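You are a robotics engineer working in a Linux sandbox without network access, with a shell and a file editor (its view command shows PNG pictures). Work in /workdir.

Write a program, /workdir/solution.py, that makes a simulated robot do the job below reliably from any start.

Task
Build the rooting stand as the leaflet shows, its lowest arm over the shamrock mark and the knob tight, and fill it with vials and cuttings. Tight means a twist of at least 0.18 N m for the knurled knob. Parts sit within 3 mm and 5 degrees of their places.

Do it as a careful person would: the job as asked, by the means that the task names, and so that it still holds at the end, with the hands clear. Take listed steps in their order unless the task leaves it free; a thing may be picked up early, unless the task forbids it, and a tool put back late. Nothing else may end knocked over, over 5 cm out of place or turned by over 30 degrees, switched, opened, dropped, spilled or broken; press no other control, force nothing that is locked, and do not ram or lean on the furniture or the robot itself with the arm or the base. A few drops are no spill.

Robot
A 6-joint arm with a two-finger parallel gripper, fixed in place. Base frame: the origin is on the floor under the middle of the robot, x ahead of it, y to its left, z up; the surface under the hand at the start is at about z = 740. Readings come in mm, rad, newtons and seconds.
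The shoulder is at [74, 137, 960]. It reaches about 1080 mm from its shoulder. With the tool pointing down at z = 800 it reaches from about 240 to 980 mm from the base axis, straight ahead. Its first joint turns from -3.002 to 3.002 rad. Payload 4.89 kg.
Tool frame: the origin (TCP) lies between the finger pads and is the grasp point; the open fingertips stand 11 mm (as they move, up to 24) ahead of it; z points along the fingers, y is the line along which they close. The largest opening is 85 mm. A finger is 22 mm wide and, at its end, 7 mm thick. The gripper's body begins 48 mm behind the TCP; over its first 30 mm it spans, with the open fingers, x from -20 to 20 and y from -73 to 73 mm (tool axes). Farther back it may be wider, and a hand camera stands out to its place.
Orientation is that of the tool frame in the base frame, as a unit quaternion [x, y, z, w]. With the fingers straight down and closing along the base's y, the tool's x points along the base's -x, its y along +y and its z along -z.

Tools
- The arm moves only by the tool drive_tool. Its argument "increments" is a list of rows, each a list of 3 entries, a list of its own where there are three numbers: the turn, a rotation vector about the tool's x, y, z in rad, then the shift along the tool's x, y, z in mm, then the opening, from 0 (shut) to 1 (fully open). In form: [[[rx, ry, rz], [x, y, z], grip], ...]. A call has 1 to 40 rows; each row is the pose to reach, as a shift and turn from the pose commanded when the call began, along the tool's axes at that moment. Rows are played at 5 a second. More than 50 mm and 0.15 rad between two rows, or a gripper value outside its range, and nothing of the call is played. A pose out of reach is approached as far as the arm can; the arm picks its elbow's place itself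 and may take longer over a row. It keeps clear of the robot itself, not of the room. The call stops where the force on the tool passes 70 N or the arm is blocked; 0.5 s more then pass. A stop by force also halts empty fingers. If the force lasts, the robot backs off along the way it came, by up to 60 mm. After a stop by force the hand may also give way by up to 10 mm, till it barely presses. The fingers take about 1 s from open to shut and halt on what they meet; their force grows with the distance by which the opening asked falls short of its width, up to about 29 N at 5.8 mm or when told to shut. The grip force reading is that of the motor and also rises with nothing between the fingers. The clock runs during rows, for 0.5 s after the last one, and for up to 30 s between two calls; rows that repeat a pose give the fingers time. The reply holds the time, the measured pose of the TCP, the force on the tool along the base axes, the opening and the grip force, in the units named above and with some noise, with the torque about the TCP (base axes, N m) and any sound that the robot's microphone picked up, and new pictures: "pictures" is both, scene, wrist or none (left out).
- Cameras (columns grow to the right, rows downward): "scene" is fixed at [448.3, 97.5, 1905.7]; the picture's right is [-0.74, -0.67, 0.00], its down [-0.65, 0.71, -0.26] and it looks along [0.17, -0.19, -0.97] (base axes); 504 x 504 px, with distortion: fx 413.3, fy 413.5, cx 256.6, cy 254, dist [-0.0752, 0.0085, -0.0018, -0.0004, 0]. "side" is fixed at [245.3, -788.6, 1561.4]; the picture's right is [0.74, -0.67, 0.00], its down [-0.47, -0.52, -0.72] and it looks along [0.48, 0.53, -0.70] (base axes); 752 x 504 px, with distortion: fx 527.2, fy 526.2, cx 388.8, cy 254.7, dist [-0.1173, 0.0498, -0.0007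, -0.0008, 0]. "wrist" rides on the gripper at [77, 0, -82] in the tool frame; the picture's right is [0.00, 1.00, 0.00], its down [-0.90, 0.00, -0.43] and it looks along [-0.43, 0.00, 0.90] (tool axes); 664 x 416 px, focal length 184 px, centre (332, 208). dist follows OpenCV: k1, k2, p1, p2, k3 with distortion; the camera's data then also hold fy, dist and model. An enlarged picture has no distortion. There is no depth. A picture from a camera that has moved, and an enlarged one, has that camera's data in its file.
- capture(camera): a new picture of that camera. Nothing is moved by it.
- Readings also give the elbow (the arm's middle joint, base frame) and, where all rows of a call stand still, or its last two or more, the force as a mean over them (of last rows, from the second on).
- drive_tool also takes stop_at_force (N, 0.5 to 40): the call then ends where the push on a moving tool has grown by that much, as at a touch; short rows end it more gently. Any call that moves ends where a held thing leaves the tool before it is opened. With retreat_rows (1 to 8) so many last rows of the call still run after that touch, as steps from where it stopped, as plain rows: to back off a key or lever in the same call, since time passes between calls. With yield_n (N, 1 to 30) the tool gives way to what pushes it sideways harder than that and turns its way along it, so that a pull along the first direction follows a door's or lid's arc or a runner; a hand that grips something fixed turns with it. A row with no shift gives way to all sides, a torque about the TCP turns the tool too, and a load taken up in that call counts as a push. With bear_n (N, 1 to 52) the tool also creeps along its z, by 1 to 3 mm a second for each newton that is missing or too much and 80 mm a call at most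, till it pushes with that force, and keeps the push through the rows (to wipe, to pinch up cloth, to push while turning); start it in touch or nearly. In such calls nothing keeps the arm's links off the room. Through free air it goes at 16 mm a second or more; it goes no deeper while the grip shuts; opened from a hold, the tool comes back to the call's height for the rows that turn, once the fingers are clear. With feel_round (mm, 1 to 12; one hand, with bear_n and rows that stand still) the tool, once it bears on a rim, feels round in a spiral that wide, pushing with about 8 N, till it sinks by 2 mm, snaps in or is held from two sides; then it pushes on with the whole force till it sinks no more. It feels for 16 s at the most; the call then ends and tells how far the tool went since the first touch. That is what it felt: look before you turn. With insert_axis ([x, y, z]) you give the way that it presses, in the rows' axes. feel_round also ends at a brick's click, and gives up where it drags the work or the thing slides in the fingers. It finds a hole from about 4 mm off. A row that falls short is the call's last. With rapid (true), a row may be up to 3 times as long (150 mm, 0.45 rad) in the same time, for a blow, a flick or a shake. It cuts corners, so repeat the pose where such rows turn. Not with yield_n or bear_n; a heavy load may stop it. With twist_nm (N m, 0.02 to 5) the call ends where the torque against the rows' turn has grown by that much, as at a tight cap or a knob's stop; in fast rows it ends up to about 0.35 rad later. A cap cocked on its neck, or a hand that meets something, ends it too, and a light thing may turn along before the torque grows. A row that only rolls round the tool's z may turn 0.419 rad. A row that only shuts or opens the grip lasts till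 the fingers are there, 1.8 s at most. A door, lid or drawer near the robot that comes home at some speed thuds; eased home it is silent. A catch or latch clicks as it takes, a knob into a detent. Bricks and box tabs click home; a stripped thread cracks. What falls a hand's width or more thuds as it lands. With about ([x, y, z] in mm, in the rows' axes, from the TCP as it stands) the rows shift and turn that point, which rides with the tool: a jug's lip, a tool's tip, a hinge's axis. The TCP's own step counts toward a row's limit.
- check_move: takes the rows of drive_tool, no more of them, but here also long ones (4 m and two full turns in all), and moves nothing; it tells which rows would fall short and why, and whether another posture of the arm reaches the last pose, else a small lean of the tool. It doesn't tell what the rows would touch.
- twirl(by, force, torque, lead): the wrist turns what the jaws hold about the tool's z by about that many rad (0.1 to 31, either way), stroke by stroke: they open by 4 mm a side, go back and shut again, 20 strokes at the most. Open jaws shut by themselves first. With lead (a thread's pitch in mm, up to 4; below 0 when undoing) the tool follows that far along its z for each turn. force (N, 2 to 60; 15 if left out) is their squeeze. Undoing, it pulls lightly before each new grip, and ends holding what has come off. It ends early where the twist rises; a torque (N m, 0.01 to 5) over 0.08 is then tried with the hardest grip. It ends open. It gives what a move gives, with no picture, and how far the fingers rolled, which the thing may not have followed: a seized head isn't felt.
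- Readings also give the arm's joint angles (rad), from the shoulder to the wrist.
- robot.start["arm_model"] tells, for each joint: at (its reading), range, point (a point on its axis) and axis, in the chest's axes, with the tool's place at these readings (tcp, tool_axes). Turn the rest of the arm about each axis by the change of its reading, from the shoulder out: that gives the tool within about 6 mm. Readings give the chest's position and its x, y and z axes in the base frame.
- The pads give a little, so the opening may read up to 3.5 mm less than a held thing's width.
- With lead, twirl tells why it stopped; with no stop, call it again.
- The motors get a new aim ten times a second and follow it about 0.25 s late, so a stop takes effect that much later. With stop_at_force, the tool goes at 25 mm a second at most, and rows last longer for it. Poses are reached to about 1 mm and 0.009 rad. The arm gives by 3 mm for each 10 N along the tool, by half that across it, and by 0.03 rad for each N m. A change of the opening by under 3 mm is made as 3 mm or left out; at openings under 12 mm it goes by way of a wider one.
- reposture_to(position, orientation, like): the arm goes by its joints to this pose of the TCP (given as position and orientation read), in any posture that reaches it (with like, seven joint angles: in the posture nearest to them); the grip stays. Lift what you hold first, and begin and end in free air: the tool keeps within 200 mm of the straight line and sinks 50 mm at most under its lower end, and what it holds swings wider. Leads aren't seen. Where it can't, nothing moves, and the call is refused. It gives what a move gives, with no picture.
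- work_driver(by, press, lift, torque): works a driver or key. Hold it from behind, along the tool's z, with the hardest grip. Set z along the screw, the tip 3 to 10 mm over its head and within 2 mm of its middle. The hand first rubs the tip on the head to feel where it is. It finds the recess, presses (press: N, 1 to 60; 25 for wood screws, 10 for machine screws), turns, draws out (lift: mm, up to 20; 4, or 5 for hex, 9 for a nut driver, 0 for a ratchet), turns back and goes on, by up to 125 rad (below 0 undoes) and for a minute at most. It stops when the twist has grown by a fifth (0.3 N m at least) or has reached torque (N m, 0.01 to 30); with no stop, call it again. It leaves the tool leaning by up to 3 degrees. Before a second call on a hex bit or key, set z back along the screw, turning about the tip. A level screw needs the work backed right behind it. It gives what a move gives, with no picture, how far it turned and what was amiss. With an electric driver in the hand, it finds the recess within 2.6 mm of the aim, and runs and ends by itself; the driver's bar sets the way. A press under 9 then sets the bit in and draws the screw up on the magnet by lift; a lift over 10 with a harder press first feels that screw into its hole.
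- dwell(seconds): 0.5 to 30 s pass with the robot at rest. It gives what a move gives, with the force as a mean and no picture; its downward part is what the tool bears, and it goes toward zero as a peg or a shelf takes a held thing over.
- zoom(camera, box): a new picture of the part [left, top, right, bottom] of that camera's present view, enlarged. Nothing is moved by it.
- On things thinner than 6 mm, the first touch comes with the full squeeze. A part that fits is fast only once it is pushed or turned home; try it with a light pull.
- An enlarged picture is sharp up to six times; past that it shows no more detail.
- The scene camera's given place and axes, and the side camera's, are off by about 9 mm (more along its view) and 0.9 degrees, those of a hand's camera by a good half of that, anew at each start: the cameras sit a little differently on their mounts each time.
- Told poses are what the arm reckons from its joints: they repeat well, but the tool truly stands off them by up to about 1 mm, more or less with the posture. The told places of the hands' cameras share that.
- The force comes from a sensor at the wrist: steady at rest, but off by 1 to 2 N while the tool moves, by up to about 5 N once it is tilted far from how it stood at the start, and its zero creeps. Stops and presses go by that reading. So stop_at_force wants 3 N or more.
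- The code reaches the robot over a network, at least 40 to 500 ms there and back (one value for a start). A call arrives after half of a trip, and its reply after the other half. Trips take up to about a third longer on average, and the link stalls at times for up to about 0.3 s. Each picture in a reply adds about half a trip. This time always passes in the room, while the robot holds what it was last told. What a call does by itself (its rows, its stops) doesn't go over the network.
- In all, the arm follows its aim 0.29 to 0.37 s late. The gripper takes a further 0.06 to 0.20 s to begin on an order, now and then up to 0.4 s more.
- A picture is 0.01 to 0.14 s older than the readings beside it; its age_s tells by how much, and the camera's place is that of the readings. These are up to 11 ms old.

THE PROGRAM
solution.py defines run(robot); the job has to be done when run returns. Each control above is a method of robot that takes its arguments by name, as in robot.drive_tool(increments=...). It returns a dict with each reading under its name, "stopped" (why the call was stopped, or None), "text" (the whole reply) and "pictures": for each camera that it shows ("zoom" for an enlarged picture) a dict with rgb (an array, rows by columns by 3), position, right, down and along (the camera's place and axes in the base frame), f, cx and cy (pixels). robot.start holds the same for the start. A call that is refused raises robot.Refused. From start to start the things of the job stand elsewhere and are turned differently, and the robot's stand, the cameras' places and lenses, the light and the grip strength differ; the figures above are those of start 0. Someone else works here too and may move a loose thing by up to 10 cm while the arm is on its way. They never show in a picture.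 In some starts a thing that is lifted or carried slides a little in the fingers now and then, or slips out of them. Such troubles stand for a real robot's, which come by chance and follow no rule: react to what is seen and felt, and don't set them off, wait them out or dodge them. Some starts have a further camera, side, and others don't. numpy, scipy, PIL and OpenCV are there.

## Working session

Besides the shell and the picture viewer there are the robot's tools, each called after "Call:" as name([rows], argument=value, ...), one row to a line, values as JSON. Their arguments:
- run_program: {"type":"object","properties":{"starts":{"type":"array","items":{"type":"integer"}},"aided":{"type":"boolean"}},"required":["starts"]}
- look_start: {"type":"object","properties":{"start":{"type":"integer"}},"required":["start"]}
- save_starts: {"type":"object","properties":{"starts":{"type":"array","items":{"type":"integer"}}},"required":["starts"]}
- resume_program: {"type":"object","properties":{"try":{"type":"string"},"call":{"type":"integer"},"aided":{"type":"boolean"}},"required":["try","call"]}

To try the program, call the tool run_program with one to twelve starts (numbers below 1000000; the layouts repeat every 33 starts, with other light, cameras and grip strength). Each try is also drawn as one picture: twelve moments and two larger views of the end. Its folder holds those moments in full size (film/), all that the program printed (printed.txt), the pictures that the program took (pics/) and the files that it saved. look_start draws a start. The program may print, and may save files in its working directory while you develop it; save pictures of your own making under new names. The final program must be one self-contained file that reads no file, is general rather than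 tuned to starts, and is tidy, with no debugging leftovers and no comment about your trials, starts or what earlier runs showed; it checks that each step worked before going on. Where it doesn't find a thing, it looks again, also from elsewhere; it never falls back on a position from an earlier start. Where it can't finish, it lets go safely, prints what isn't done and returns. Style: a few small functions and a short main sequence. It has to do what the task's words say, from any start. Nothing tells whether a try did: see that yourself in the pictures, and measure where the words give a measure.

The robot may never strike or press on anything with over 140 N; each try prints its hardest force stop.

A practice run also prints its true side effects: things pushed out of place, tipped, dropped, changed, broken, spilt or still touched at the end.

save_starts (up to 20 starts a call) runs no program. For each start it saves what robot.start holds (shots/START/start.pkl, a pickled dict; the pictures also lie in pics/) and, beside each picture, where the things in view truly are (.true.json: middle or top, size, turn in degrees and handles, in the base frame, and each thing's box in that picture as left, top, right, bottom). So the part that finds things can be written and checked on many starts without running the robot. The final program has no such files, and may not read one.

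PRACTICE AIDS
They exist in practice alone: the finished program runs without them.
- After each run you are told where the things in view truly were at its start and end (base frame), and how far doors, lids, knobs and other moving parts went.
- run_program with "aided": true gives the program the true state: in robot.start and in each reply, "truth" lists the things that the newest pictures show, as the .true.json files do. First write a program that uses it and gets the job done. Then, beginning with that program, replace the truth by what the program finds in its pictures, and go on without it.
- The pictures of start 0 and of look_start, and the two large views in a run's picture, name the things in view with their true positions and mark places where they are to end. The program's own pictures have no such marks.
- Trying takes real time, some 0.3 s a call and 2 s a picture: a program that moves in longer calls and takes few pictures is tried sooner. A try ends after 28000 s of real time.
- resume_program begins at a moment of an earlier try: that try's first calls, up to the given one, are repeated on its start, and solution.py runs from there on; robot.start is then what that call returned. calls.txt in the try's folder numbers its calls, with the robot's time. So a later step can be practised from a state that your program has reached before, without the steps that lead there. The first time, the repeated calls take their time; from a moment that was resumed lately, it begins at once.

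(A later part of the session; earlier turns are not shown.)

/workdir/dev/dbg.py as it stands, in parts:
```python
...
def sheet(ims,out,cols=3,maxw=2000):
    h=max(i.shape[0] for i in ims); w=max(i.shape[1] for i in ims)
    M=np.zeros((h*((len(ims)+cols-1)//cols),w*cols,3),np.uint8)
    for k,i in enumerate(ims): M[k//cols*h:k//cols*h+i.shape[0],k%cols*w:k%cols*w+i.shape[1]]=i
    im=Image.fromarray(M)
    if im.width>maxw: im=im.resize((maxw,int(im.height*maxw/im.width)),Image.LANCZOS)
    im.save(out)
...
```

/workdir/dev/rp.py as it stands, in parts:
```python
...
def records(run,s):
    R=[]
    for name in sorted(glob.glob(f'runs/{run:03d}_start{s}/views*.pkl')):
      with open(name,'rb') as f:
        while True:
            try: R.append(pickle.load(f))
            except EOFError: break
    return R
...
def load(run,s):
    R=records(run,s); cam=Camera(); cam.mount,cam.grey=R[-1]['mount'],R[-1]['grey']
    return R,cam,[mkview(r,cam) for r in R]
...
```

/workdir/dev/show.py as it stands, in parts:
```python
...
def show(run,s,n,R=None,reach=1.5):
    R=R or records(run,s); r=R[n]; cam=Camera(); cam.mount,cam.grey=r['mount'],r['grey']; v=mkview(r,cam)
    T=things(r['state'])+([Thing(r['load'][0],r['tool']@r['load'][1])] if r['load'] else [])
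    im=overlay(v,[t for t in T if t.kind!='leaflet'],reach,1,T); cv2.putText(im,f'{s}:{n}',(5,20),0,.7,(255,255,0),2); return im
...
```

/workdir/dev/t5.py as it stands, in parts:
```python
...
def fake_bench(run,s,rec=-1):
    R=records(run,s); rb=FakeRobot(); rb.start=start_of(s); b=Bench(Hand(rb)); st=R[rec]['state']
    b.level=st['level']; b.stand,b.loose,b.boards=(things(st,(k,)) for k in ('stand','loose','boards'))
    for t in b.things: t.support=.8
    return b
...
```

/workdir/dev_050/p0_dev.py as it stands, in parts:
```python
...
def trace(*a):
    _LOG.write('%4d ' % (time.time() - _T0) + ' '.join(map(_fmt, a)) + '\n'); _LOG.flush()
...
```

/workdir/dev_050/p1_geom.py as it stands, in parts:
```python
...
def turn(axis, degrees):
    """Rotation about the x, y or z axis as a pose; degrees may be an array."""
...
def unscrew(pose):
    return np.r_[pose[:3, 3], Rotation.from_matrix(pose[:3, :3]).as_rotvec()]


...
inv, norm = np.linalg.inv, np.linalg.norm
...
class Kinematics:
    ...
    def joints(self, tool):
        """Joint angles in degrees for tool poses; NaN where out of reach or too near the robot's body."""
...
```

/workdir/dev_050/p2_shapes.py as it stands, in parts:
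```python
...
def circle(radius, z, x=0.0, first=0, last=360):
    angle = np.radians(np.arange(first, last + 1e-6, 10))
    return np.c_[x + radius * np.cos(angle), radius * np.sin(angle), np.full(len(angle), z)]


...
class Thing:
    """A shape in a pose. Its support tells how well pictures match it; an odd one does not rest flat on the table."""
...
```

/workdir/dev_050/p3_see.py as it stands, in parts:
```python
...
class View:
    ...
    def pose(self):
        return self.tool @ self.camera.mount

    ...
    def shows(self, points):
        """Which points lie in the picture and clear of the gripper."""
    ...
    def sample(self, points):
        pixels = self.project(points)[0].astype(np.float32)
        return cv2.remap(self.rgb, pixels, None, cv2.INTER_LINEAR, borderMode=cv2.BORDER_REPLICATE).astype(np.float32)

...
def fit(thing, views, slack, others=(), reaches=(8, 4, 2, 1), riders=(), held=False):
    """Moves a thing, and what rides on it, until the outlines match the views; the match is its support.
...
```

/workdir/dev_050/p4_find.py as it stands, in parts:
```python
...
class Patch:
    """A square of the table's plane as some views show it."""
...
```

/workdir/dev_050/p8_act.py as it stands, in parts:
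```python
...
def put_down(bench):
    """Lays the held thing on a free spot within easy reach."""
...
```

```bash
cd /workdir && grep -v "view \|  play" runs/050_start74/trace.txt | awk '/STEP 1[5-9]/{p=1} p' | cut -c1-260 | head -70; cat runs/050_start74/printed.txt | tail -5
```

```text
2031 STEP 15 spider 0
2032 choice spider [820.0, -317.0, 755.0] cost 1.45 grip 1.07 place 0.28 tilt -63 at [13.0, 0.0, 23.0]
2035 homing 0.93 True [-0.76, 1.2, 0.4] []
2037 homing 0.88 True [-1.05, 1.01, 0.75] []
2047 pinch 24.70 25.20 [0.90 0.90 0.60 1.20 1.10 0.90]
2050 load 0.91 0.91 [-0.21, 0.19, -0.25] [-0.1, 0.11, 0.2]
2064 stand 0.77 [-0.67, -0.24, -0.26] -0.05
2064 host 0.77 [-0.23, 0.7, -0.08] [0.02, 0.04, -0.02]
2064 load 0.75 0.75 [0.57, 0.05, -0.35] [-0.04, 0.52, 0.08]
2073 slid [-0.01, 0.04, 2.0] [0.4, 0.4, -0.3]
2079 seated spider 1 0.88 [0.19, 0.22, 0.48] [0.42, -0.07, -0.01]
2079 STEP 16 purple 0
2079 choice purple [675.0, -302.0, 755.0] cost 1.04 grip 0.86 place 0.12 tilt -72 at [14.0, 0.0, 20.0]
2084 homing 0.87 True [-0.31, 0.1, -0.24] []
2086 homing 0.86 True [-0.18, 0.24, 0.37] []
2095 pinch 24.70 25.20 [0.70 0.60 0.50 0.60 0.90 0.60]
2098 load 0.90 0.90 [-0.56, 0.12, 0.28] [-0.05, -0.24, 0.15]
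2112 stand 0.80 [0.25, -0.46, -0.05] -0.09
2112 host 0.73 [-0.14, 0.17, 0.07] [0.04, 0.04, 0.01]
2112 load 0.85 0.85 [-0.11, -0.04, 0.23] [-0.01, -0.18, 0.03]
2120 slid [-0.37, -0.25, 1.9] [-0.1, 0.0, 0.3]
2127 seated purple 1 0.83 [0.35, -0.66, 0.36] [-0.19, -0.72, 0.06]
2127 STEP 17 spider 0
2127 choice spider [478.0, 186.0, 757.0] cost 2.96 grip 0.81 place 0.38 tilt 90 at [-15.0, 0.0, 13.0]
2134 homing 0.85 True [-1.34, 0.44, -0.05] []
2135   route 16 0.00 15.30 [90.76, 15.3]
2137 homing 0.84 True [-1.07, 0.44, -1.0] []
2147 pinch 24.70 25.20 [0.40 0.90 0.70 0.10 0.80 0.80]
2159 load 0.22 0.57 [-2.3, 0.34, 1.39] [1.37, -17.38, -4.21]
2163   route 92 0.19 -4.08 [-4.07, 57.49]
2201 stand 0.51 [0.57, 0.87, 0.02] -0.16
2201 host 0.00 [-0.0, 0.0, 0.0] [0.0, -0.0, 0.0]
2201 load 0.64 0.64 [-0.35, 0.03, 0.15] [0.02, -0.03, -0.07]
2207 slid [-0.04, -0.24, 29.4] [-0.3, 0.0, 1.1]
2231 slid [0.06, -0.14, 1.9] [-1.0, -0.4, 1.9]
2240 seated spider 1 0.26 [0.51, 0.39, 1.16] [0.22, -0.19, -0.04]
2250 seated spider 4 0.31 [-0.14, 0.01, 0.0] [0.01, 0.06, 0.03]
2265 map [[foot [592.0, 187.0, 837.0] 0.51] [collar [592.0, 187.0, 772.0] 0.00] [sleeve [592.0, 187.0, 798.0] 0.00] [arm [555.0, 188.0, 824.0] 0.93] [spacer [592.0, 187.0, 838.0] 0.00] [arm [591.0, 149.0, 852.0] 0.93] [spacer [592.0, 187.0, 866.0] 0.00] [arm [
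2265 STEP 17 spider 1
2337 map [[foot [592.0, 187.0, 837.0] 0.51] [collar [592.0, 187.0, 772.0] 0.00] [sleeve [592.0, 187.0, 798.0] 0.00] [arm [555.0, 188.0, 824.0] 0.93] [spacer [592.0, 187.0, 838.0] 0.00] [arm [591.0, 149.0, 852.0] 0.93] [spacer [592.0, 187.0, 866.0] 0.00] [arm [
2337 SETBACK none is to be seen or reached
2337 STEP 17 spider 2
2339 choice spider [560.0, -401.0, 816.0] cost 5.10 grip 0.88 place 0.17 tilt 81 at [-14.0, 0.0, 17.0]
2354 homing 0.00 False [0.0, 0.0, 0.0] [spider]
2366 map [[purple [458.0, -226.0, 757.0] 0.89] [purple [459.0, -197.0, 802.0] 0.51]]
2366 SETBACK things are not where they were
2366 STEP 17 spider 3
2437 map [[foot [592.0, 187.0, 837.0] 0.51] [collar [592.0, 187.0, 772.0] 0.00] [sleeve [592.0, 187.0, 798.0] 0.00] [arm [555.0, 188.0, 824.0] 0.93] [spacer [592.0, 187.0, 838.0] 0.00] [arm [591.0, 149.0, 852.0] 0.93] [spacer [592.0, 187.0, 866.0] 0.00] [arm [
2437 SETBACK none is to be seen or reached
2437 STEP 17 spider 4
2515 map [[foot [592.0, 187.0, 837.0] 0.51] [collar [592.0, 187.0, 772.0] 0.00] [sleeve [592.0, 187.0, 798.0] 0.00] [arm [555.0, 188.0, 824.0] 0.93] [spacer [592.0, 187.0, 838.0] 0.00] [arm [591.0, 149.0, 852.0] 0.93] [spacer [592.0, 187.0, 866.0] 0.00] [arm [
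2515 SETBACK none is to be seen or reached
2515 STEP 17 spider 5
2590 map [[foot [592.0, 187.0, 837.0] 0.51] [collar [592.0, 187.0, 772.0] 0.00] [sleeve [592.0, 187.0, 798.0] 0.00] [arm [555.0, 188.0, 824.0] 0.93] [spacer [592.0, 187.0, 838.0] 0.00] [arm [591.0, 149.0, 852.0] 0.93] [spacer [592.0, 187.0, 866.0] 0.00] [arm [
2590 SETBACK none is to be seen or reached
2590 STEP 17 spider 6
2663 map [[foot [592.0, 187.0, 837.0] 0.51] [collar [592.0, 187.0, 772.0] 0.00] [sleeve [592.0, 187.0, 798.0] 0.00] [arm [555.0, 188.0, 824.0] 0.93] [spacer [592.0, 187.0, 838.0] 0.00] [arm [591.0, 149.0, 852.0] 0.93] [spacer [592.0, 187.0, 866.0] 0.00] [arm [
2663 SETBACK none is to be seen or reached
2663 STEP 17 spider 7
2743 map [[foot [592.0, 187.0, 837.0] 0.51] [collar [592.0, 187.0, 772.0] 0.00] [sleeve [592.0, 187.0, 798.0] 0.00] [arm [555.0, 188.0, 824.0] 0.93] [spacer [592.0, 187.0, 838.0] 0.00] [arm [591.0, 149.0, 852.0] 0.93] [spacer [592.0, 187.0, 866.0] 0.00] [arm [
2743 SETBACK none is to be seen or reached
2743 STEP 17 spider 8
2811 map [[foot [592.0, 187.0, 837.0] 0.51] [collar [592.0, 187.0, 772.0] 0.00] [sleeve [592.0, 187.0, 798.0] 0.00] [arm [555.0, 188.0, 824.0] 0.93] [spacer [592.0, 187.0, 838.0] 0.00] [arm [591.0, 149.0, 852.0] 0.93] [spacer [592.0, 187.0, 866.0] 0.00] [arm [
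2811 SETBACK none is to be seen or reached
2811 STEP 17 spider 9
2878 map [[foot [592.0, 187.0, 837.0] 0.51] [collar [592.0, 187.0, 772.0] 0.00] [sleeve [592.0, 187.0, 798.0] 0.00] [arm [555.0, 188.0, 824.0] 0.93] [spacer [592.0, 187.0, 838.0] 0.00] [arm [591.0, 149.0, 852.0] 0.93] [spacer [592.0, 187.0, 866.0] 0.00] [arm [
2878 SETBACK none is to be seen or reached
2878 STEP 17 spider 10
2879 choice spider [618.0, -374.0, 821.0] cost 5.41 grip 0.88 place 0.17 tilt 81 at [-14.0, 0.0, 17.0]
2894 homing 0.00 False [0.0, 0.0, 0.0] [spider]
17 spider none is to be seen or reached
17 spider none is to be seen or reached
17 spider none is to be seen or reached
17 spider none is to be seen or reached
Stopped, as spider: none is to be seen or reached. Not done: spider, purple.
```

```bash
cd /workdir && ls runs/050_start80 runs/050_start80/film | head -60; cat runs/050_start80/printed.txt | head -20; ls shots | tr '\n' ' '; cat dev/show.py dev/rp.py dev/t5.py
```

```text
runs/050_start80:
calls.txt
film
film.png
pics
printed.txt
solution.py
trace.txt
views0.pkl
views1.pkl
views2.pkl
views3.pkl
views4.pkl
views5.pkl

runs/050_start80/film:
00_0s.png
01_53s.png
02_144s.png
03_247s.png
04_386s.png
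05_599s.png
06_885s.png
07_1155s.png
08_1425s.png
09_1757s.png
10_2166s.png
11_2592s.png
7 spacer things are not where they were
8 arm it slipped out
twist 0.28 11
16 purple the fingers are empty
17 spider the fingers are empty
17 spider none is to be seen or reached
17 spider none is to be seen or reached
17 spider none is to be seen or reached
17 spider none is to be seen or reached
17 spider none is to be seen or reached
17 spider none is to be seen or reached
17 spider things are not where they were
17 spider none is to be seen or reached
17 spider none is to be seen or reached
17 spider none is to be seen or reached
17 spider none is to be seen or reached
17 spider none is to be seen or reached
17 spider none is to be seen or reached
17 spider none is to be seen or reached
17 spider none is to be seen or reached
0 1 10 11 12 13 14 15 16 17 18 19 2 3 4 5 52 6 7 8 9 exec(open('dev/rp.py').read())
def show(run,s,n,R=None,reach=1.5):
    R=R or records(run,s); r=R[n]; cam=Camera(); cam.mount,cam.grey=r['mount'],r['grey']; v=mkview(r,cam)
    T=things(r['state'])+([Thing(r['load'][0],r['tool']@r['load'][1])] if r['load'] else [])
    im=overlay(v,[t for t in T if t.kind!='leaflet'],reach,1,T); cv2.putText(im,f'{s}:{n}',(5,20),0,.7,(255,255,0),2); return im
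if sys.argv[0].endswith('show.py'):
    ims=[]; C={}
    for a in sys.argv[2:]:
        s,ns=a.split(':'); R=records(int(sys.argv[1]),int(s)); ims+=[show(0,s,int(n),R) for n in ns.split(',')]
    sheet(ims,'pics/a.png',3 if len(ims)!=4 else 2)
import glob, os
def trace(*a): pass
def keep(*a): pass
for f in sorted(glob.glob('dev/p[1-9]_*.py'))+['dev/dbg.py']: exec(compile(open(f).read(),f,'exec'))
def records(run,s):
    R=[]
    for name in sorted(glob.glob(f'runs/{run:03d}_start{s}/views*.pkl')):
      with open(name,'rb') as f:
        while True:
            try: R.append(pickle.load(f))
            except EOFError: break
    return R
def mkview(r,cam):
    p=dict(r['pic']); p['rgb']=cv2.imdecode(p['rgb'],1); return View(p,cam,r['tool'],r['width'])
def start_of(s): return pickle.load(open(f'shots/{s if s<20 else 0}/start.pkl','rb'))
def load(run,s):
    R=records(run,s); cam=Camera(); cam.mount,cam.grey=R[-1]['mount'],R[-1]['grey']
    return R,cam,[mkview(r,cam) for r in R]
def things(st,keys=('stand','loose','boards')): return [Thing(k,p) for key in keys for k,p in st[key]]
def truth(s):
    T={}
    for f in glob.glob(f'shots/{s%33}/pics/*.true.json'):
        for t in json.load(open(f))['things']: T[(t['name'],round(t['centre'][0]/10),round(t['centre'][1]/10))]=t
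    return list(T.values())
exec(open('dev/rp.py').read())
class FakeRobot: pass
def fake_bench(run,s,rec=-1):
    R=records(run,s); rb=FakeRobot(); rb.start=start_of(s); b=Bench(Hand(rb)); st=R[rec]['state']
    b.level=st['level']; b.stand,b.loose,b.boards=(things(st,(k,)) for k in ('stand','loose','boards'))
    for t in b.things: t.support=.8
    return b
STACK=[("collar",26,0),("sleeve",38,0),("arm",78,0),("spacer",90,0),("arm",106,90),("spacer",118,0),("arm",134,180),("spacer",146,0),("arm",162,270),("washer",174,0),("knob",183,0)]
def mksteps(foot):
    base=Step('foot',None,None,0); base.thing=foot
    st=[Step(k,base,shift(z=h)@turn('z',y),195.5-h) for k,h,y in STACK]
    vi=[Step('vial',a,shift(75,0,-48),60) for a in st if a.kind=='arm']
    return st+vi+[Step(k,v,shift(z=72),33) for k,v in zip(CUTTINGS*2,vi)]
if len(sys.argv)>1 and sys.argv[0].endswith('t5.py'):
  print({k:len(h.grips) for k,h in HOLDS.items()})
  for a in sys.argv[1:]:
    run,s=map(int,a.split(':')); b=fake_bench(run,s); out=[]; t0=time.time()
    for step in mksteps(b.stand[0]):
        log=[]; trace=lambda *a: log.append(a)
        c,t,fr,gr=choose_pick(b,step)
        if t is None: out.append(step.kind+':none'+str([(int(norm(t.middle[:2]-(60,0))),int((bearing(t.pose[:3,0 if t.kind=='arm' else 2])-bearing(t.middle-(60,0,0))+180)%360-180)) for t in b.loose if t.kind==step.kind])); step.thing=Thing(step.kind,step.target); continue
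        l=log[-1]
        c>5 and out.append('%s%d %.1f/%.1f t%d r%d'%(step.kind,len(b.stand),c,l[8],l[10],norm(t.middle[:2]-(60,0))))
        b.loose.remove(t); step.thing=Thing(step.kind,step.target); b.stand.append(step.thing)
    print(s,'%ds'%(time.time()-t0),' | '.join(out),flush=True)
```

View /workdir/runs/050_start80/film.png

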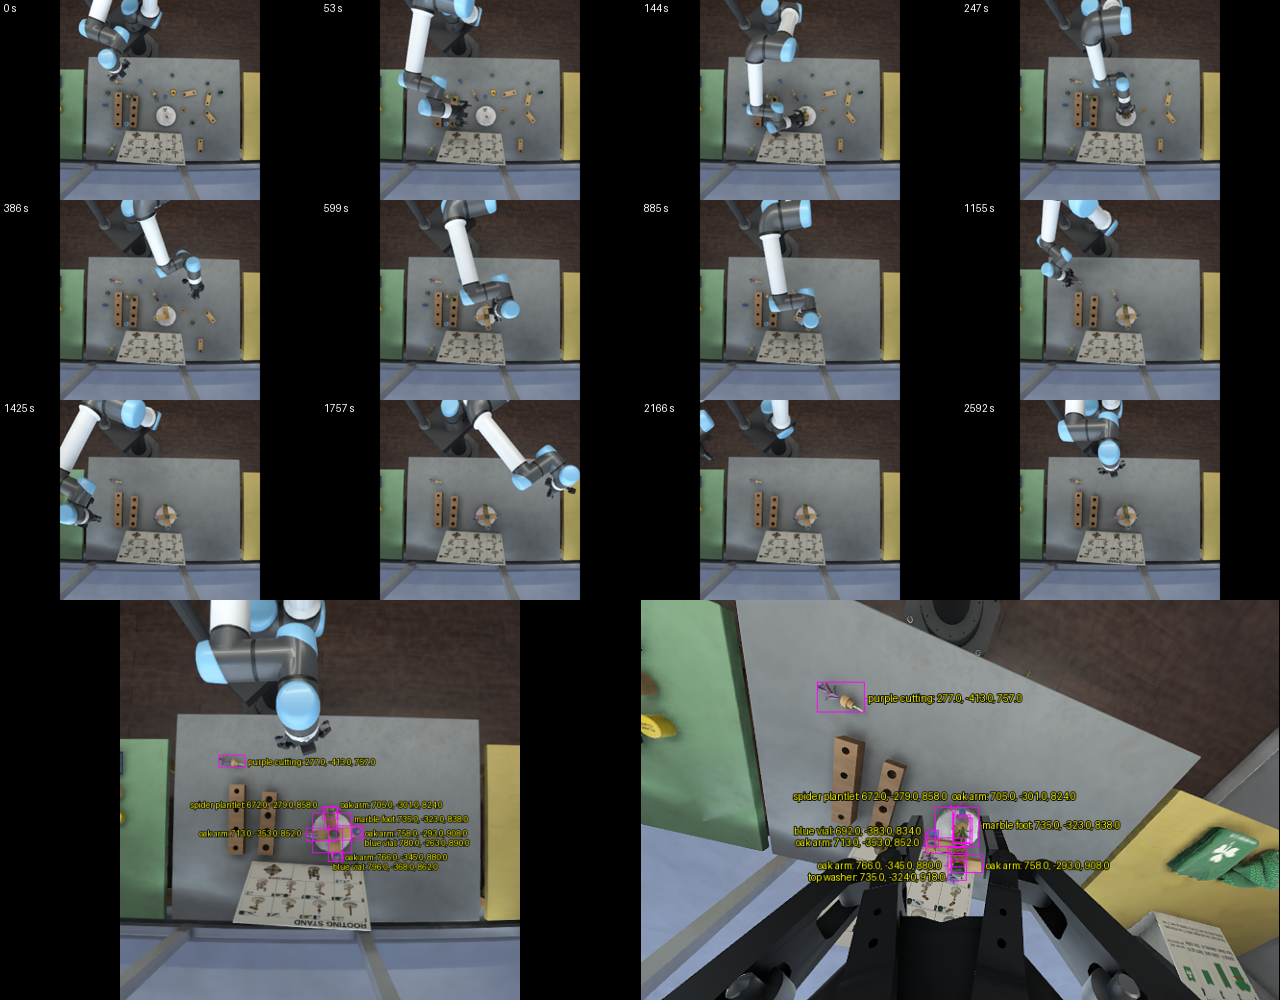

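```bash
cd /workdir && grep -n "view" runs/050_start80/trace.txt | awk '$2>=2350 && $2<=2375' ; ls runs/050_start80/pics | head; python3 - <<'E'
import glob,json
f=sorted(glob.glob('/workdir/shots/14/pics/*.true.json'))
print(f)
d=json.load(open(f[0])); print(d.keys()); 
for t in d['things']: print(t)
E
```

```text
000_scene.json
000_scene.png
000_side.json
000_side.png
000_wrist.json
000_wrist.png
003_zoom.json
003_zoom.png
006_zoom.json
006_zoom.png
['/workdir/shots/14/pics/000_scene.true.json', '/workdir/shots/14/pics/000_side.true.json', '/workdir/shots/14/pics/000_wrist.true.json']
dict_keys(['time_s', 'things'])
{'name': 'marble foot', 'centre': [735.0, -323.0, 838.0], 'size': [150.0, 150.0, 196.0], 'yaw': -126.0, 'tilt': 0, 'foot_top_z': [740.0, 936.0], 'box': [211, 183, 264, 236]}
{'name': 'foot collar', 'centre': [648.0, -157.0, 746.0], 'size': [44.0, 44.0, 12.0], 'yaw': -54.0, 'tilt': 0, 'foot_top_z': [740.0, 752.0], 'box': [216, 266, 231, 281]}
{'name': 'long sleeve', 'centre': [903.0, 105.0, 760.0], 'size': [28.0, 28.0, 40.0], 'yaw': -61.0, 'tilt': 0, 'foot_top_z': [740.0, 780.0], 'box': [86, 279, 101, 290]}
{'name': 'oak arm', 'centre': [736.0, -76.0, 746.0], 'size': [111.0, 36.0, 12.0], 'yaw': -122.0, 'tilt': 0, 'foot_top_z': [740.0, 752.0], 'box': [160, 264, 200, 286]}
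{'name': 'spacer ring', 'centre': [916.0, -214.0, 748.0], 'size': [28.0, 28.0, 16.0], 'yaw': -149.0, 'tilt': 0, 'foot_top_z': [740.0, 756.0], 'box': [161, 192, 171, 204]}
{'name': 'oak arm', 'centre': [870.0, 6.0, 746.0], 'size': [111.0, 36.0, 12.0], 'yaw': 122.0, 'tilt': 0, 'foot_top_z': [740.0, 752.0], 'box': [118, 245, 137, 285]}
{'name': 'spacer ring', 'centre': [783.0, 84.0, 748.0], 'size': [28.0, 28.0, 16.0], 'yaw': -38.0, 'tilt': 0, 'foot_top_z': [740.0, 756.0], 'box': [125, 302, 137, 312]}
{'name': 'oak arm', 'centre': [977.0, -84.0, 746.0], 'size': [111.0, 36.0, 12.0], 'yaw': 175.0, 'tilt': 0, 'foot_top_z': [740.0, 752.0], 'box': [104, 200, 137, 234]}
{'name': 'spacer ring', 'centre': [546.0, -69.0, 748.0], 'size': [28.0, 28.0, 16.0], 'yaw': -67.0, 'tilt': 0, 'foot_top_z': [740.0, 756.0], 'box': [225, 316, 234, 327]}
{'name': 'oak arm', 'centre': [1087.0, -296.0, 746.0], 'size': [111.0, 36.0, 12.0], 'yaw': -45.0, 'tilt': 0, 'foot_top_z': [740.0, 752.0], 'box': [135, 122, 150, 160]}
{'name': 'top washer', 'centre': [799.0, -196.0, 744.0], 'size': [32.0, 32.0, 9.0], 'yaw': 180.0, 'tilt': 0, 'foot_top_z': [740.0, 749.0], 'box': [186, 223, 198, 235]}
{'name': 'blue vial', 'centre': [573.0, -565.0, 776.0], 'size': [30.0, 29.0, 72.0], 'yaw': -146.0, 'tilt': 0, 'foot_top_z': [740.0, 812.0], 'box': [332, 172, 345, 187]}
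{'name': 'spider plantlet', 'centre': [435.0, -418.0, 773.0], 'size': [45.0, 48.0, 103.0], 'yaw': 62.0, 'tilt': 53, 'foot_top_z': [721.0, 826.0], 'box': [327, 244, 354, 259]}
{'name': 'blue vial', 'centre': [362.0, -589.0, 776.0], 'size': [30.0, 29.0, 72.0], 'yaw': 73.0, 'tilt': 0, 'foot_top_z': [740.0, 812.0], 'box': [393, 215, 410, 228]}
{'name': 'purple cutting', 'centre': [277.0, -413.0, 757.0], 'size': [49.0, 42.0, 102.0], 'yaw': -50.0, 'tilt': 87, 'foot_top_z': [724.0, 790.0], 'box': [365, 284, 401, 298]}
{'name': 'blue vial', 'centre': [628.0, -227.0, 776.0], 'size': [30.0, 29.0, 72.0], 'yaw': -134.0, 'tilt': 0, 'foot_top_z': [740.0, 812.0], 'box': [239, 251, 250, 263]}
```

```bash
cd /workdir && grep -n " 128[0-9]\.\| 129[0-9]\." runs/050_start80/calls.txt | cut -c1-300 | head -20; head -5 runs/050_start80/calls.txt | cut -c1-300; grep -n "view" runs/050_start80/trace.txt | awk -F'[: ]+' '$2>=2340 && $2<=2375'
```

```text
530:530 1281.0 s dwell
531:531 1282.2 s dwell
532:532 1283.3 s dwell
533:533 1284.5 s dwell
534:534 1287.1 s drive_tool
535:535 1287.2 s zoom
536:536 1294.9 s drive_tool
537:537 1295.0 s zoom
538:538 1299.5 s drive_tool
539:539 1299.6 s zoom
1 1.4 s drive_tool
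2 4.8 s drive_tool
3 5.0 s zoom
4 7.9 s drive_tool
5 8.0 s zoom
692:2340 view 150
695:2342 view 151
704:2353 view 152
708:2361 view 153
713:2363 view 154
715:2365 view 155
717:2367 view 156
719:2370 view 157
```

```bash
cd /workdir && cat > dev/t41.py <<'E'
exec(open('dev/t5.py').read())
np.set_printoptions(precision=0,suppress=True,linewidth=200)
R=records(50,80); b=fake_bench(50,80,152); r=R[152]; h=b.hand
h.pose=r['tool']; h.width=r['width']; h.load=Thing(*r['load']); 
b.spots=np.array([[629.01,23.8,b.level]])
paths=[]
h.glide=lambda p: paths.append(p)
class Stop(Exception): pass
def feel(*a): raise Stop
h.feel=feel
try: put_down(b)
except Stop: pass
for p in paths[0]: print(p[:3,3], (p@h.load.pose)[:3,3], h.arm.joints(p))
print(R[153]['tool'])
E
python3 dev/t41.py
```

```text
[ 622. -785.  816.] [ 624. -777.  799.] [-65.  70.  33. 121.  79.  11.]
[ 618. -778.  853.] [ 620. -771.  836.] [-65.  67.  35. 119.  79.  11.]
[ 613. -772.  890.] [ 615. -764.  873.] [-65.  63.  36. 117.  79.  11.]
[ 608. -765.  927.] [ 610. -757.  910.] [-65.  60.  37. 114.  79.  11.]
[ 604. -759.  964.] [ 606. -751.  947.] [-65.  58.  36. 111.  79.  11.]
[ 599. -752. 1001.] [ 601. -744.  984.] [-66.  55.  35. 108.  79.  11.]
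[ 594. -746. 1038.] [ 596. -738. 1021.] [-66.  54.  33. 104.  79.  11.]
[ 621. -711. 1045.] [ 622. -704. 1028.] [-63.  51.  37. 105.  79.   8.]
[ 645. -675. 1051.] [ 645. -668. 1033.] [-61.  48.  41. 106.  79.   5.]
[ 666. -638. 1056.] [ 665. -630. 1039.] [-58.  46.  45. 107.  80.   2.]
[ 685. -599. 1061.] [ 684. -592. 1044.] [-56.  43.  49. 109.  80.  -0.]
[ 702. -558. 1065.] [ 699. -552. 1048.] [-53.  40.  52. 110.  80.  -3.]
[ 715. -517. 1069.] [ 712. -511. 1051.] [-50.  38.  56. 111.  80.  -6.]
[ 726. -475. 1071.] [ 722. -469. 1054.] [-48.  35.  60. 112.  80.  -9.]
[ 734. -432. 1074.] [ 729. -427. 1056.] [-45.  32.  64. 113.  81. -11.]
[ 738. -388. 1075.] [ 734. -384. 1057.] [-43.  30.  68. 115.  81. -14.]
[ 740. -344. 1075.] [ 735. -341. 1058.] [-40.  27.  72. 116.  81. -17.]
[ 739. -301. 1075.] [ 733. -298. 1057.] [-37.  24.  76. 117.  81. -20.]
[ 734. -257. 1074.] [ 728. -256. 1056.] [-35.  21.  81. 118.  81. -23.]
[ 727. -214. 1072.] [ 721. -214. 1054.] [-32.  18.  85. 119.  82. -26.]
[ 716. -172. 1069.] [ 710. -172. 1051.] [-29.  16.  89. 121.  82. -29.]
[ 702. -131. 1065.] [ 696. -132. 1047.] [-26.  13.  93. 122.  82. -32.]
[ 686.  -91. 1060.] [ 680.  -93. 1042.] [-24.  10.  97. 123.  82. -35.]
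[ 666.  -52. 1053.] [ 660.  -55. 1036.] [-21.   7. 102. 124.  82. -38.]
[ 644.  -15. 1046.] [ 638.  -19. 1029.] [-18.   4. 106. 126.  82. -41.]
[ 619.   20. 1038.] [ 614.   15. 1021.] [-15.   1. 110. 127.  83. -44.]
[619.  20. 994.] [614.  15. 976.] [-15.   4. 115. 134.  83. -44.]
[619.  20. 949.] [614.  15. 932.] [-15.   7. 118. 141.  83. -44.]
[619.  20. 905.] [614.  15. 888.] [-15.  12. 121. 149.  83. -44.]
[619.  20. 861.] [614.  15. 843.] [-15.  17. 124. 156.  83. -44.]
[619.  20. 816.] [614.  15. 799.] [-15.  23. 125. 163.  83. -44.]
[[ -0.   1.  -0. 629.]
 [  1.  -0.  -0.  18.]
 [ -0.  -0.  -1. 873.]
 [  0.   0.   0.   1.]]
```

```bash
cd /workdir && cat > dev/t42.py <<'E'
exec(open('dev/t5.py').read())
np.set_printoptions(precision=0,suppress=True,linewidth=200)
R,cam,V=load(50,80); b=fake_bench(50,80,152)
views=V[158:171]
c=np.array([600,-200,b.level]); P=Patch(views,c,720,b.level,b.boards)
rgb=np.zeros(P.points.shape,np.float32); n=np.zeros(P.points.shape[:2])
S=[]
for v in views:
    sh=v.shows(P.points); s=v.sample(P.points); s[~sh]=np.nan; S.append(s)
im=np.nan_to_num(np.nanmedian(S,0)).astype(np.uint8)
im=cv2.resize(im,None,fx=2,fy=2)
def px(p): return tuple(int(v) for v in ((np.array(p[:2])-c[:2]+720)/3*2))
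spots=P.points[::10,::10][ndimage.minimum_filter(P.grey,45)[::10,::10]>.5]
for s in spots: cv2.circle(im,px(s),2,(255,0,0),-1)
for p in ((629,24),(622,-784),(0,0),(60,0)): cv2.circle(im,px(p),6,(0,255,0),2)
cv2.imwrite('pics/a.png',im[::-1,:,::-1])
E
python3 dev/t42.py 2>&1 | tail -3
```

```text
/workdir/dev/t42.py:10: RuntimeWarning: All-NaN slice encountered
  im=np.nan_to_num(np.nanmedian(S,0)).astype(np.uint8)
```

View /workdir/pics/a.png

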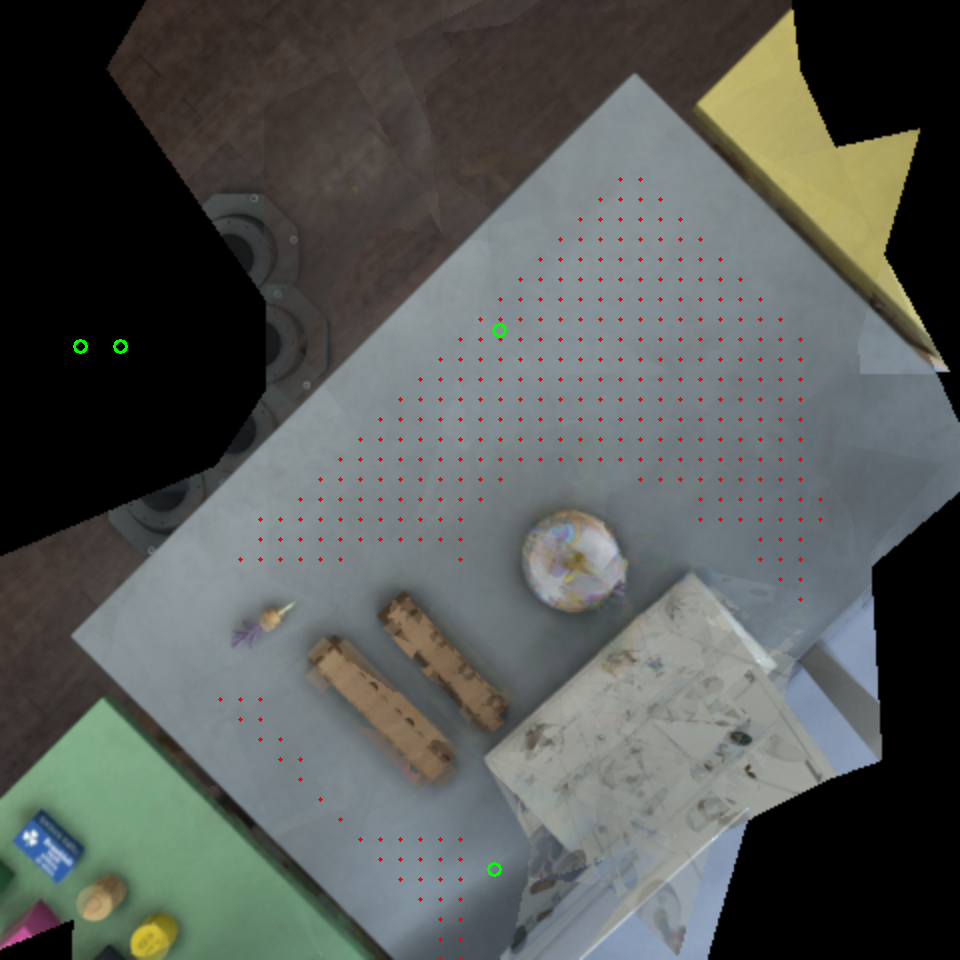

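```bash
cd /workdir && cat > dev/t43.py <<'E'
import re,glob,numpy as np
rows=[]
for f in sorted(glob.glob('runs/0[4-5]*_start*/trace.txt')):
    L=[l for l in open(f) if ' view ' not in l]
    cur=None
    for l in L:
        m=re.match(r'\s*\d+ pinch ([\d.]+) ([\d.]+) \[(.*)\]',l)
        if m:
            if cur: rows.append(cur)
            cur=dict(f=f[5:-10],op=float(m[1]),w=float(m[2]),sq=np.mean([float(x) for x in m[3].split()]),S=[],W=[],loads=[],end='');continue
        if cur is None: continue
        m=re.search(r' w ([\d.]+) ([\d.]+) t',l)
        if m:
            if float(m[1])>27: rows.append(cur); cur=None; continue
            cur['S'].append(float(m[2])); cur['W'].append(float(m[1]))
            if 'left the tool' in l: cur['end']+='A'
        m=re.match(r'\s*\d+ load ([\d.]+) ([\d.]+) (\[.*?\]) (\[.*?\])',l)
        if m: cur['loads'].append((float(m[2]),round(float(np.linalg.norm(eval(m[3]))),1),round(eval(m[4])[1])))
        if 'SETBACK' in l: cur['end']+=l.split('SETBACK')[1].strip()
rows=[r for r in rows if r['S']]
print(len(rows))
ok=[r for r in rows if not r['end']]
print('mean squeeze pct',np.percentile([np.mean(r['S']) for r in ok],[0,2,10,50]))
print('min support pct',np.percentile([min(l[0] for l in r['loads']) for r in ok if r['loads']],[0,2,5,10,50]))
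for r in rows:
    if r['end'] or np.mean(r['S'])<.45 or (r['loads'] and (min(l[0] for l in r['loads'])<.7 or max(l[1] for l in r['loads'])>3)): print(r['f'],r['op'],r['w'],'%.2f'%r['sq'],'%.2f'%np.mean(r['S']),sorted(set(r['W'])),r['loads'],r['end'])
E
python3 dev/t43.py; python3 - <<'E'
import glob,json
seen=set()
for s in range(20):
    T={}
    for f in glob.glob(f'/workdir/shots/{s}/pics/*.true.json'):
        for t in json.load(open(f))['things']: T[(t['name'],t['centre'][0],t['centre'][1])]=t
    foot=[t for t in T.values() if 'foot'==t['name'].split()[-1]]
    if not foot: continue
    import numpy as np
    print(s,sorted((int(np.hypot(*np.subtract(t['centre'],foot[0]['centre'])[:2])),t['name'].split()[0]) for t in T.values())[1:4])
E
```

```text
51
mean squeeze pct [0.36666667 0.41266667 0.43904762 0.65      ]
min support pct [0.51   0.5652 0.669  0.708  0.81  ]
050_start35 24.7 24.8 0.77 0.00 [24.5] [(0.0, 0.0, 0)] Athe fingers are empty
050_start36 24.7 24.9 0.70 0.68 [24.9] [(0.78, 0.8, 0), (0.51, 0.3, 0)] 
050_start36 24.7 24.9 1.30 1.14 [24.9] [(0.85, 1.5, 0), (0.95, 6.9, 1)] A
050_start37 24.7 24.8 0.47 0.50 [24.8] [(0.69, 0.9, 0), (0.82, 0.6, 0)] 
050_start4 24.7 24.8 0.63 0.68 [24.8] [(0.87, 0.6, 0), (0.66, 0.1, 0)] 
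050_start52 24.2 24.3 0.47 0.37 [24.3] [(0.87, 1.6, -1), (0.81, 0.9, 0)] 
050_start67 24.7 25.1 0.92 0.42 [25.1] [(0.91, 1.6, 2), (0.77, 0.5, 0)] 
050_start70 24.7 25.2 0.57 0.42 [25.2] [(0.69, 0.6, 0), (0.85, 1.0, -1)] 
050_start72 24.7 25.2 0.48 0.42 [25.2] [(0.9, 0.4, 0), (0.77, 0.2, 0)] 
050_start74 24.7 25.2 0.62 0.73 [25.2] [(0.57, 2.7, -17), (0.64, 0.4, 0)] 
050_start75 24.7 24.8 0.60 0.44 [24.8] [(0.93, 0.5, 0), (0.82, 0.7, 0)] 
050_start75 24.7 24.8 0.60 0.43 [24.8] [(0.87, 0.6, 0), (0.85, 1.2, -1)] 
050_start80 24.7 24.9 0.92 0.04 [24.4] [(0.75, 15.6, -14), (0.33, 1.4, 0), (0.05, 0.6, 0)] Athe fingers are empty
050_start80 24.7 25.2 0.88 0.65 [24.4, 25.2] [(0.91, 1.7, 0), (0.0, 0.0, 0)] Athe fingers are empty
0 [(139, 'foot'), (144, 'blue'), (153, 'top')]
1 [(151, 'long'), (169, 'oak'), (232, 'spacer')]
2 [(116, 'purple'), (201, 'foot'), (244, 'top')]
3 [(124, 'long'), (140, 'blue'), (172, 'oak')]
4 [(136, 'spacer'), (154, 'foot'), (196, 'blue')]
5 [(124, 'foot'), (131, 'purple'), (135, 'spider')]
6 [(121, 'purple'), (138, 'oak'), (144, 'spacer')]
7 [(157, 'top'), (175, 'purple'), (179, 'blue')]
8 [(115, 'spider'), (141, 'foot'), (170, 'spacer')]
9 [(123, 'top'), (132, 'spacer'), (146, 'long')]
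10 [(137, 'blue'), (175, 'top'), (203, 'foot')]
11 [(126, 'spacer'), (182, 'blue'), (182, 'spacer')]
12 [(129, 'long'), (136, 'blue'), (167, 'foot')]
13 [(140, 'long'), (154, 'top'), (164, 'foot')]
14 [(142, 'top'), (143, 'blue'), (187, 'foot')]
15 [(116, 'spacer'), (118, 'purple'), (124, 'foot')]
16 [(120, 'blue'), (131, 'long'), (174, 'spacer')]
17 [(128, 'blue'), (173, 'top'), (180, 'oak')]
18 [(161, 'blue'), (166, 'top'), (177, 'purple')]
19 [(195, 'spacer'), (198, 'blue'), (231, 'spider')]
```

```bash
cd /workdir && cat > dev/t44.py <<'E'
exec(open('dev/show.py').read())
np.set_printoptions(precision=1,suppress=True,linewidth=200)
R,cam,V=load(50,74)
for n in range(132,142): print(n,R[n]['load'] and R[n]['load'][0],R[n]['tool'][:3,3])
n=[n for n in range(132,142) if R[n]['load']][0]
r=R[n]; L=Thing(*r['load']); tool=r['tool']; ims=[show(0,74,k,R) for k in (n-1,n,n+1,n+2)]
for sw in (0,-15,15,-30,30,-45,45):
    t=fit(Thing(L.kind,tool@turn('y',sw)@L.pose),[V[n]],(5,.5,5,2,12,2),reaches=(8,4,2,1),held=True)
    print(sw,t.support,np.degrees(unscrew(inv(tool)@t.pose@inv(L.pose))[3:]))
sheet(ims,'pics/a.png',2)
E
sed -i 's/if sys.argv\[0\].endswith(.show.py.)/if sys.argv[0].endswith("show.py")/' dev/show.py; python3 dev/t44.py
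```

```text
132 purple [545.8  79.4 948.6]
133 None [589.5  55.2 904.4]
134 None [344.7 218.6 859.4]
135 None [458.9 188.1 814.7]
136 spider [469.7 183.8 813.4]
137 spider [ 677.9  168.3 1008.6]
138 spider [645.9 131.  958.1]
139 spider [725.3 173.1 975.7]
140 None [695.8 129.  895.9]
141 None [ 650.8  113.7 1022.5]
0 0.8487851976523706 [-0.  -0.7  0.1]
-15 0.8263083768090528 [-0.1 -2.6 -0.1]
15 0.8360809945284539 [-0.   1.7  0.1]
-30 0.6736926476677207 [  0.2 -28.2  -0.4]
30 0.753966749357082 [ 0.1 14.7 -0. ]
-45 0.10863873172784791 [  0.1 -46.   -0.1]
45 0.46841539683900496 [ 0.1 49.5  0.3]
```

View /workdir/pics/a.png

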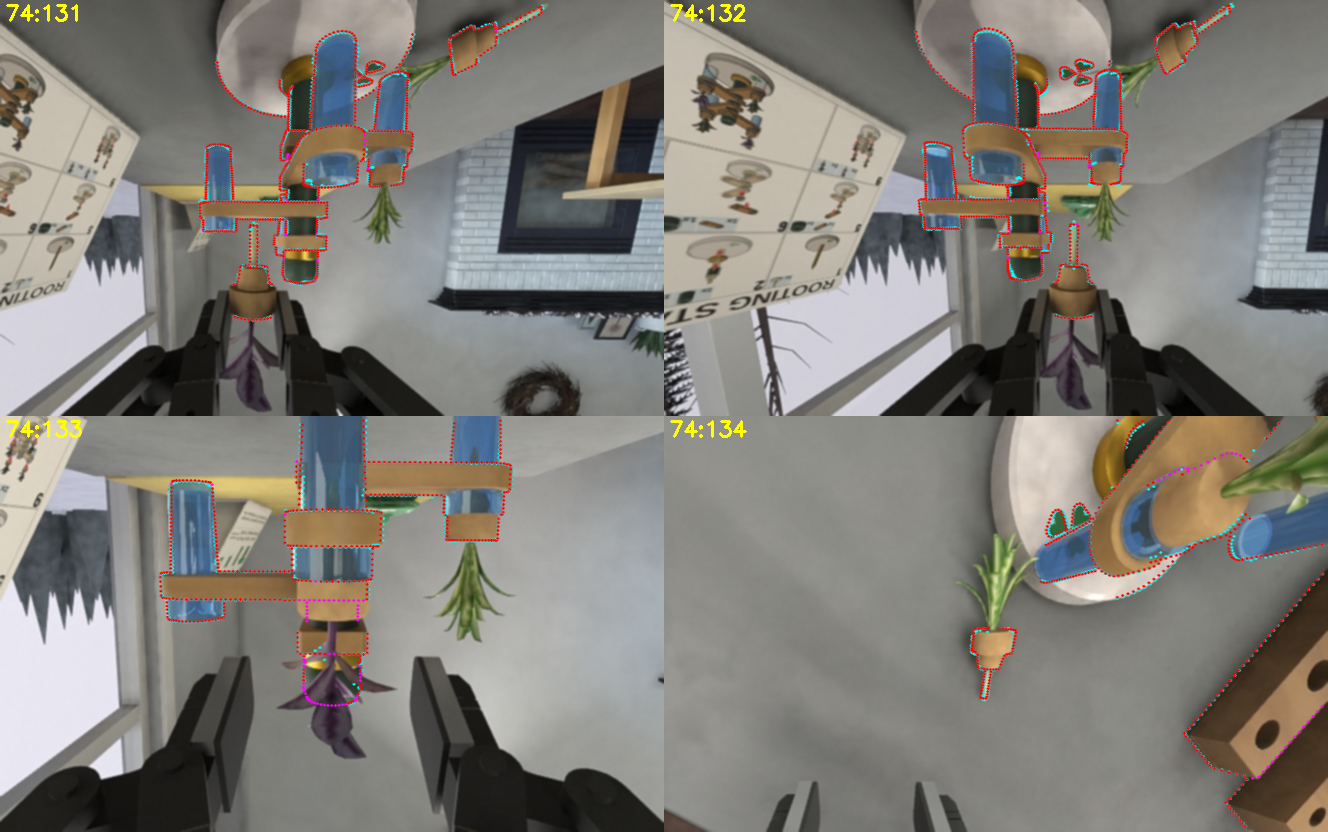

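```bash
cd /workdir && sed -i 's/^n=\[n for.*/n=136/; s/(n-1,n,n+1,n+2)/(n,n+2,n+3,n+4)/' dev/t44.py && python3 dev/t44.py | tail -7
```

```text
0 0.479706998140634 [ 0.  -5.2 -2.4]
-15 0.4877812359799121 [ 0.  -7.2 -2.5]
15 0.10307541041381989 [-0.1 14.6  0. ]
-30 0.7240540222896759 [  1.3 -31.7  -2.9]
30 0.1273946191720146 [-0.1 26.8 -0.1]
-45 0.08028334541398292 [  1.5 -46.3  -2.6]
45 0.0 [ 0. 45. -0.]
```

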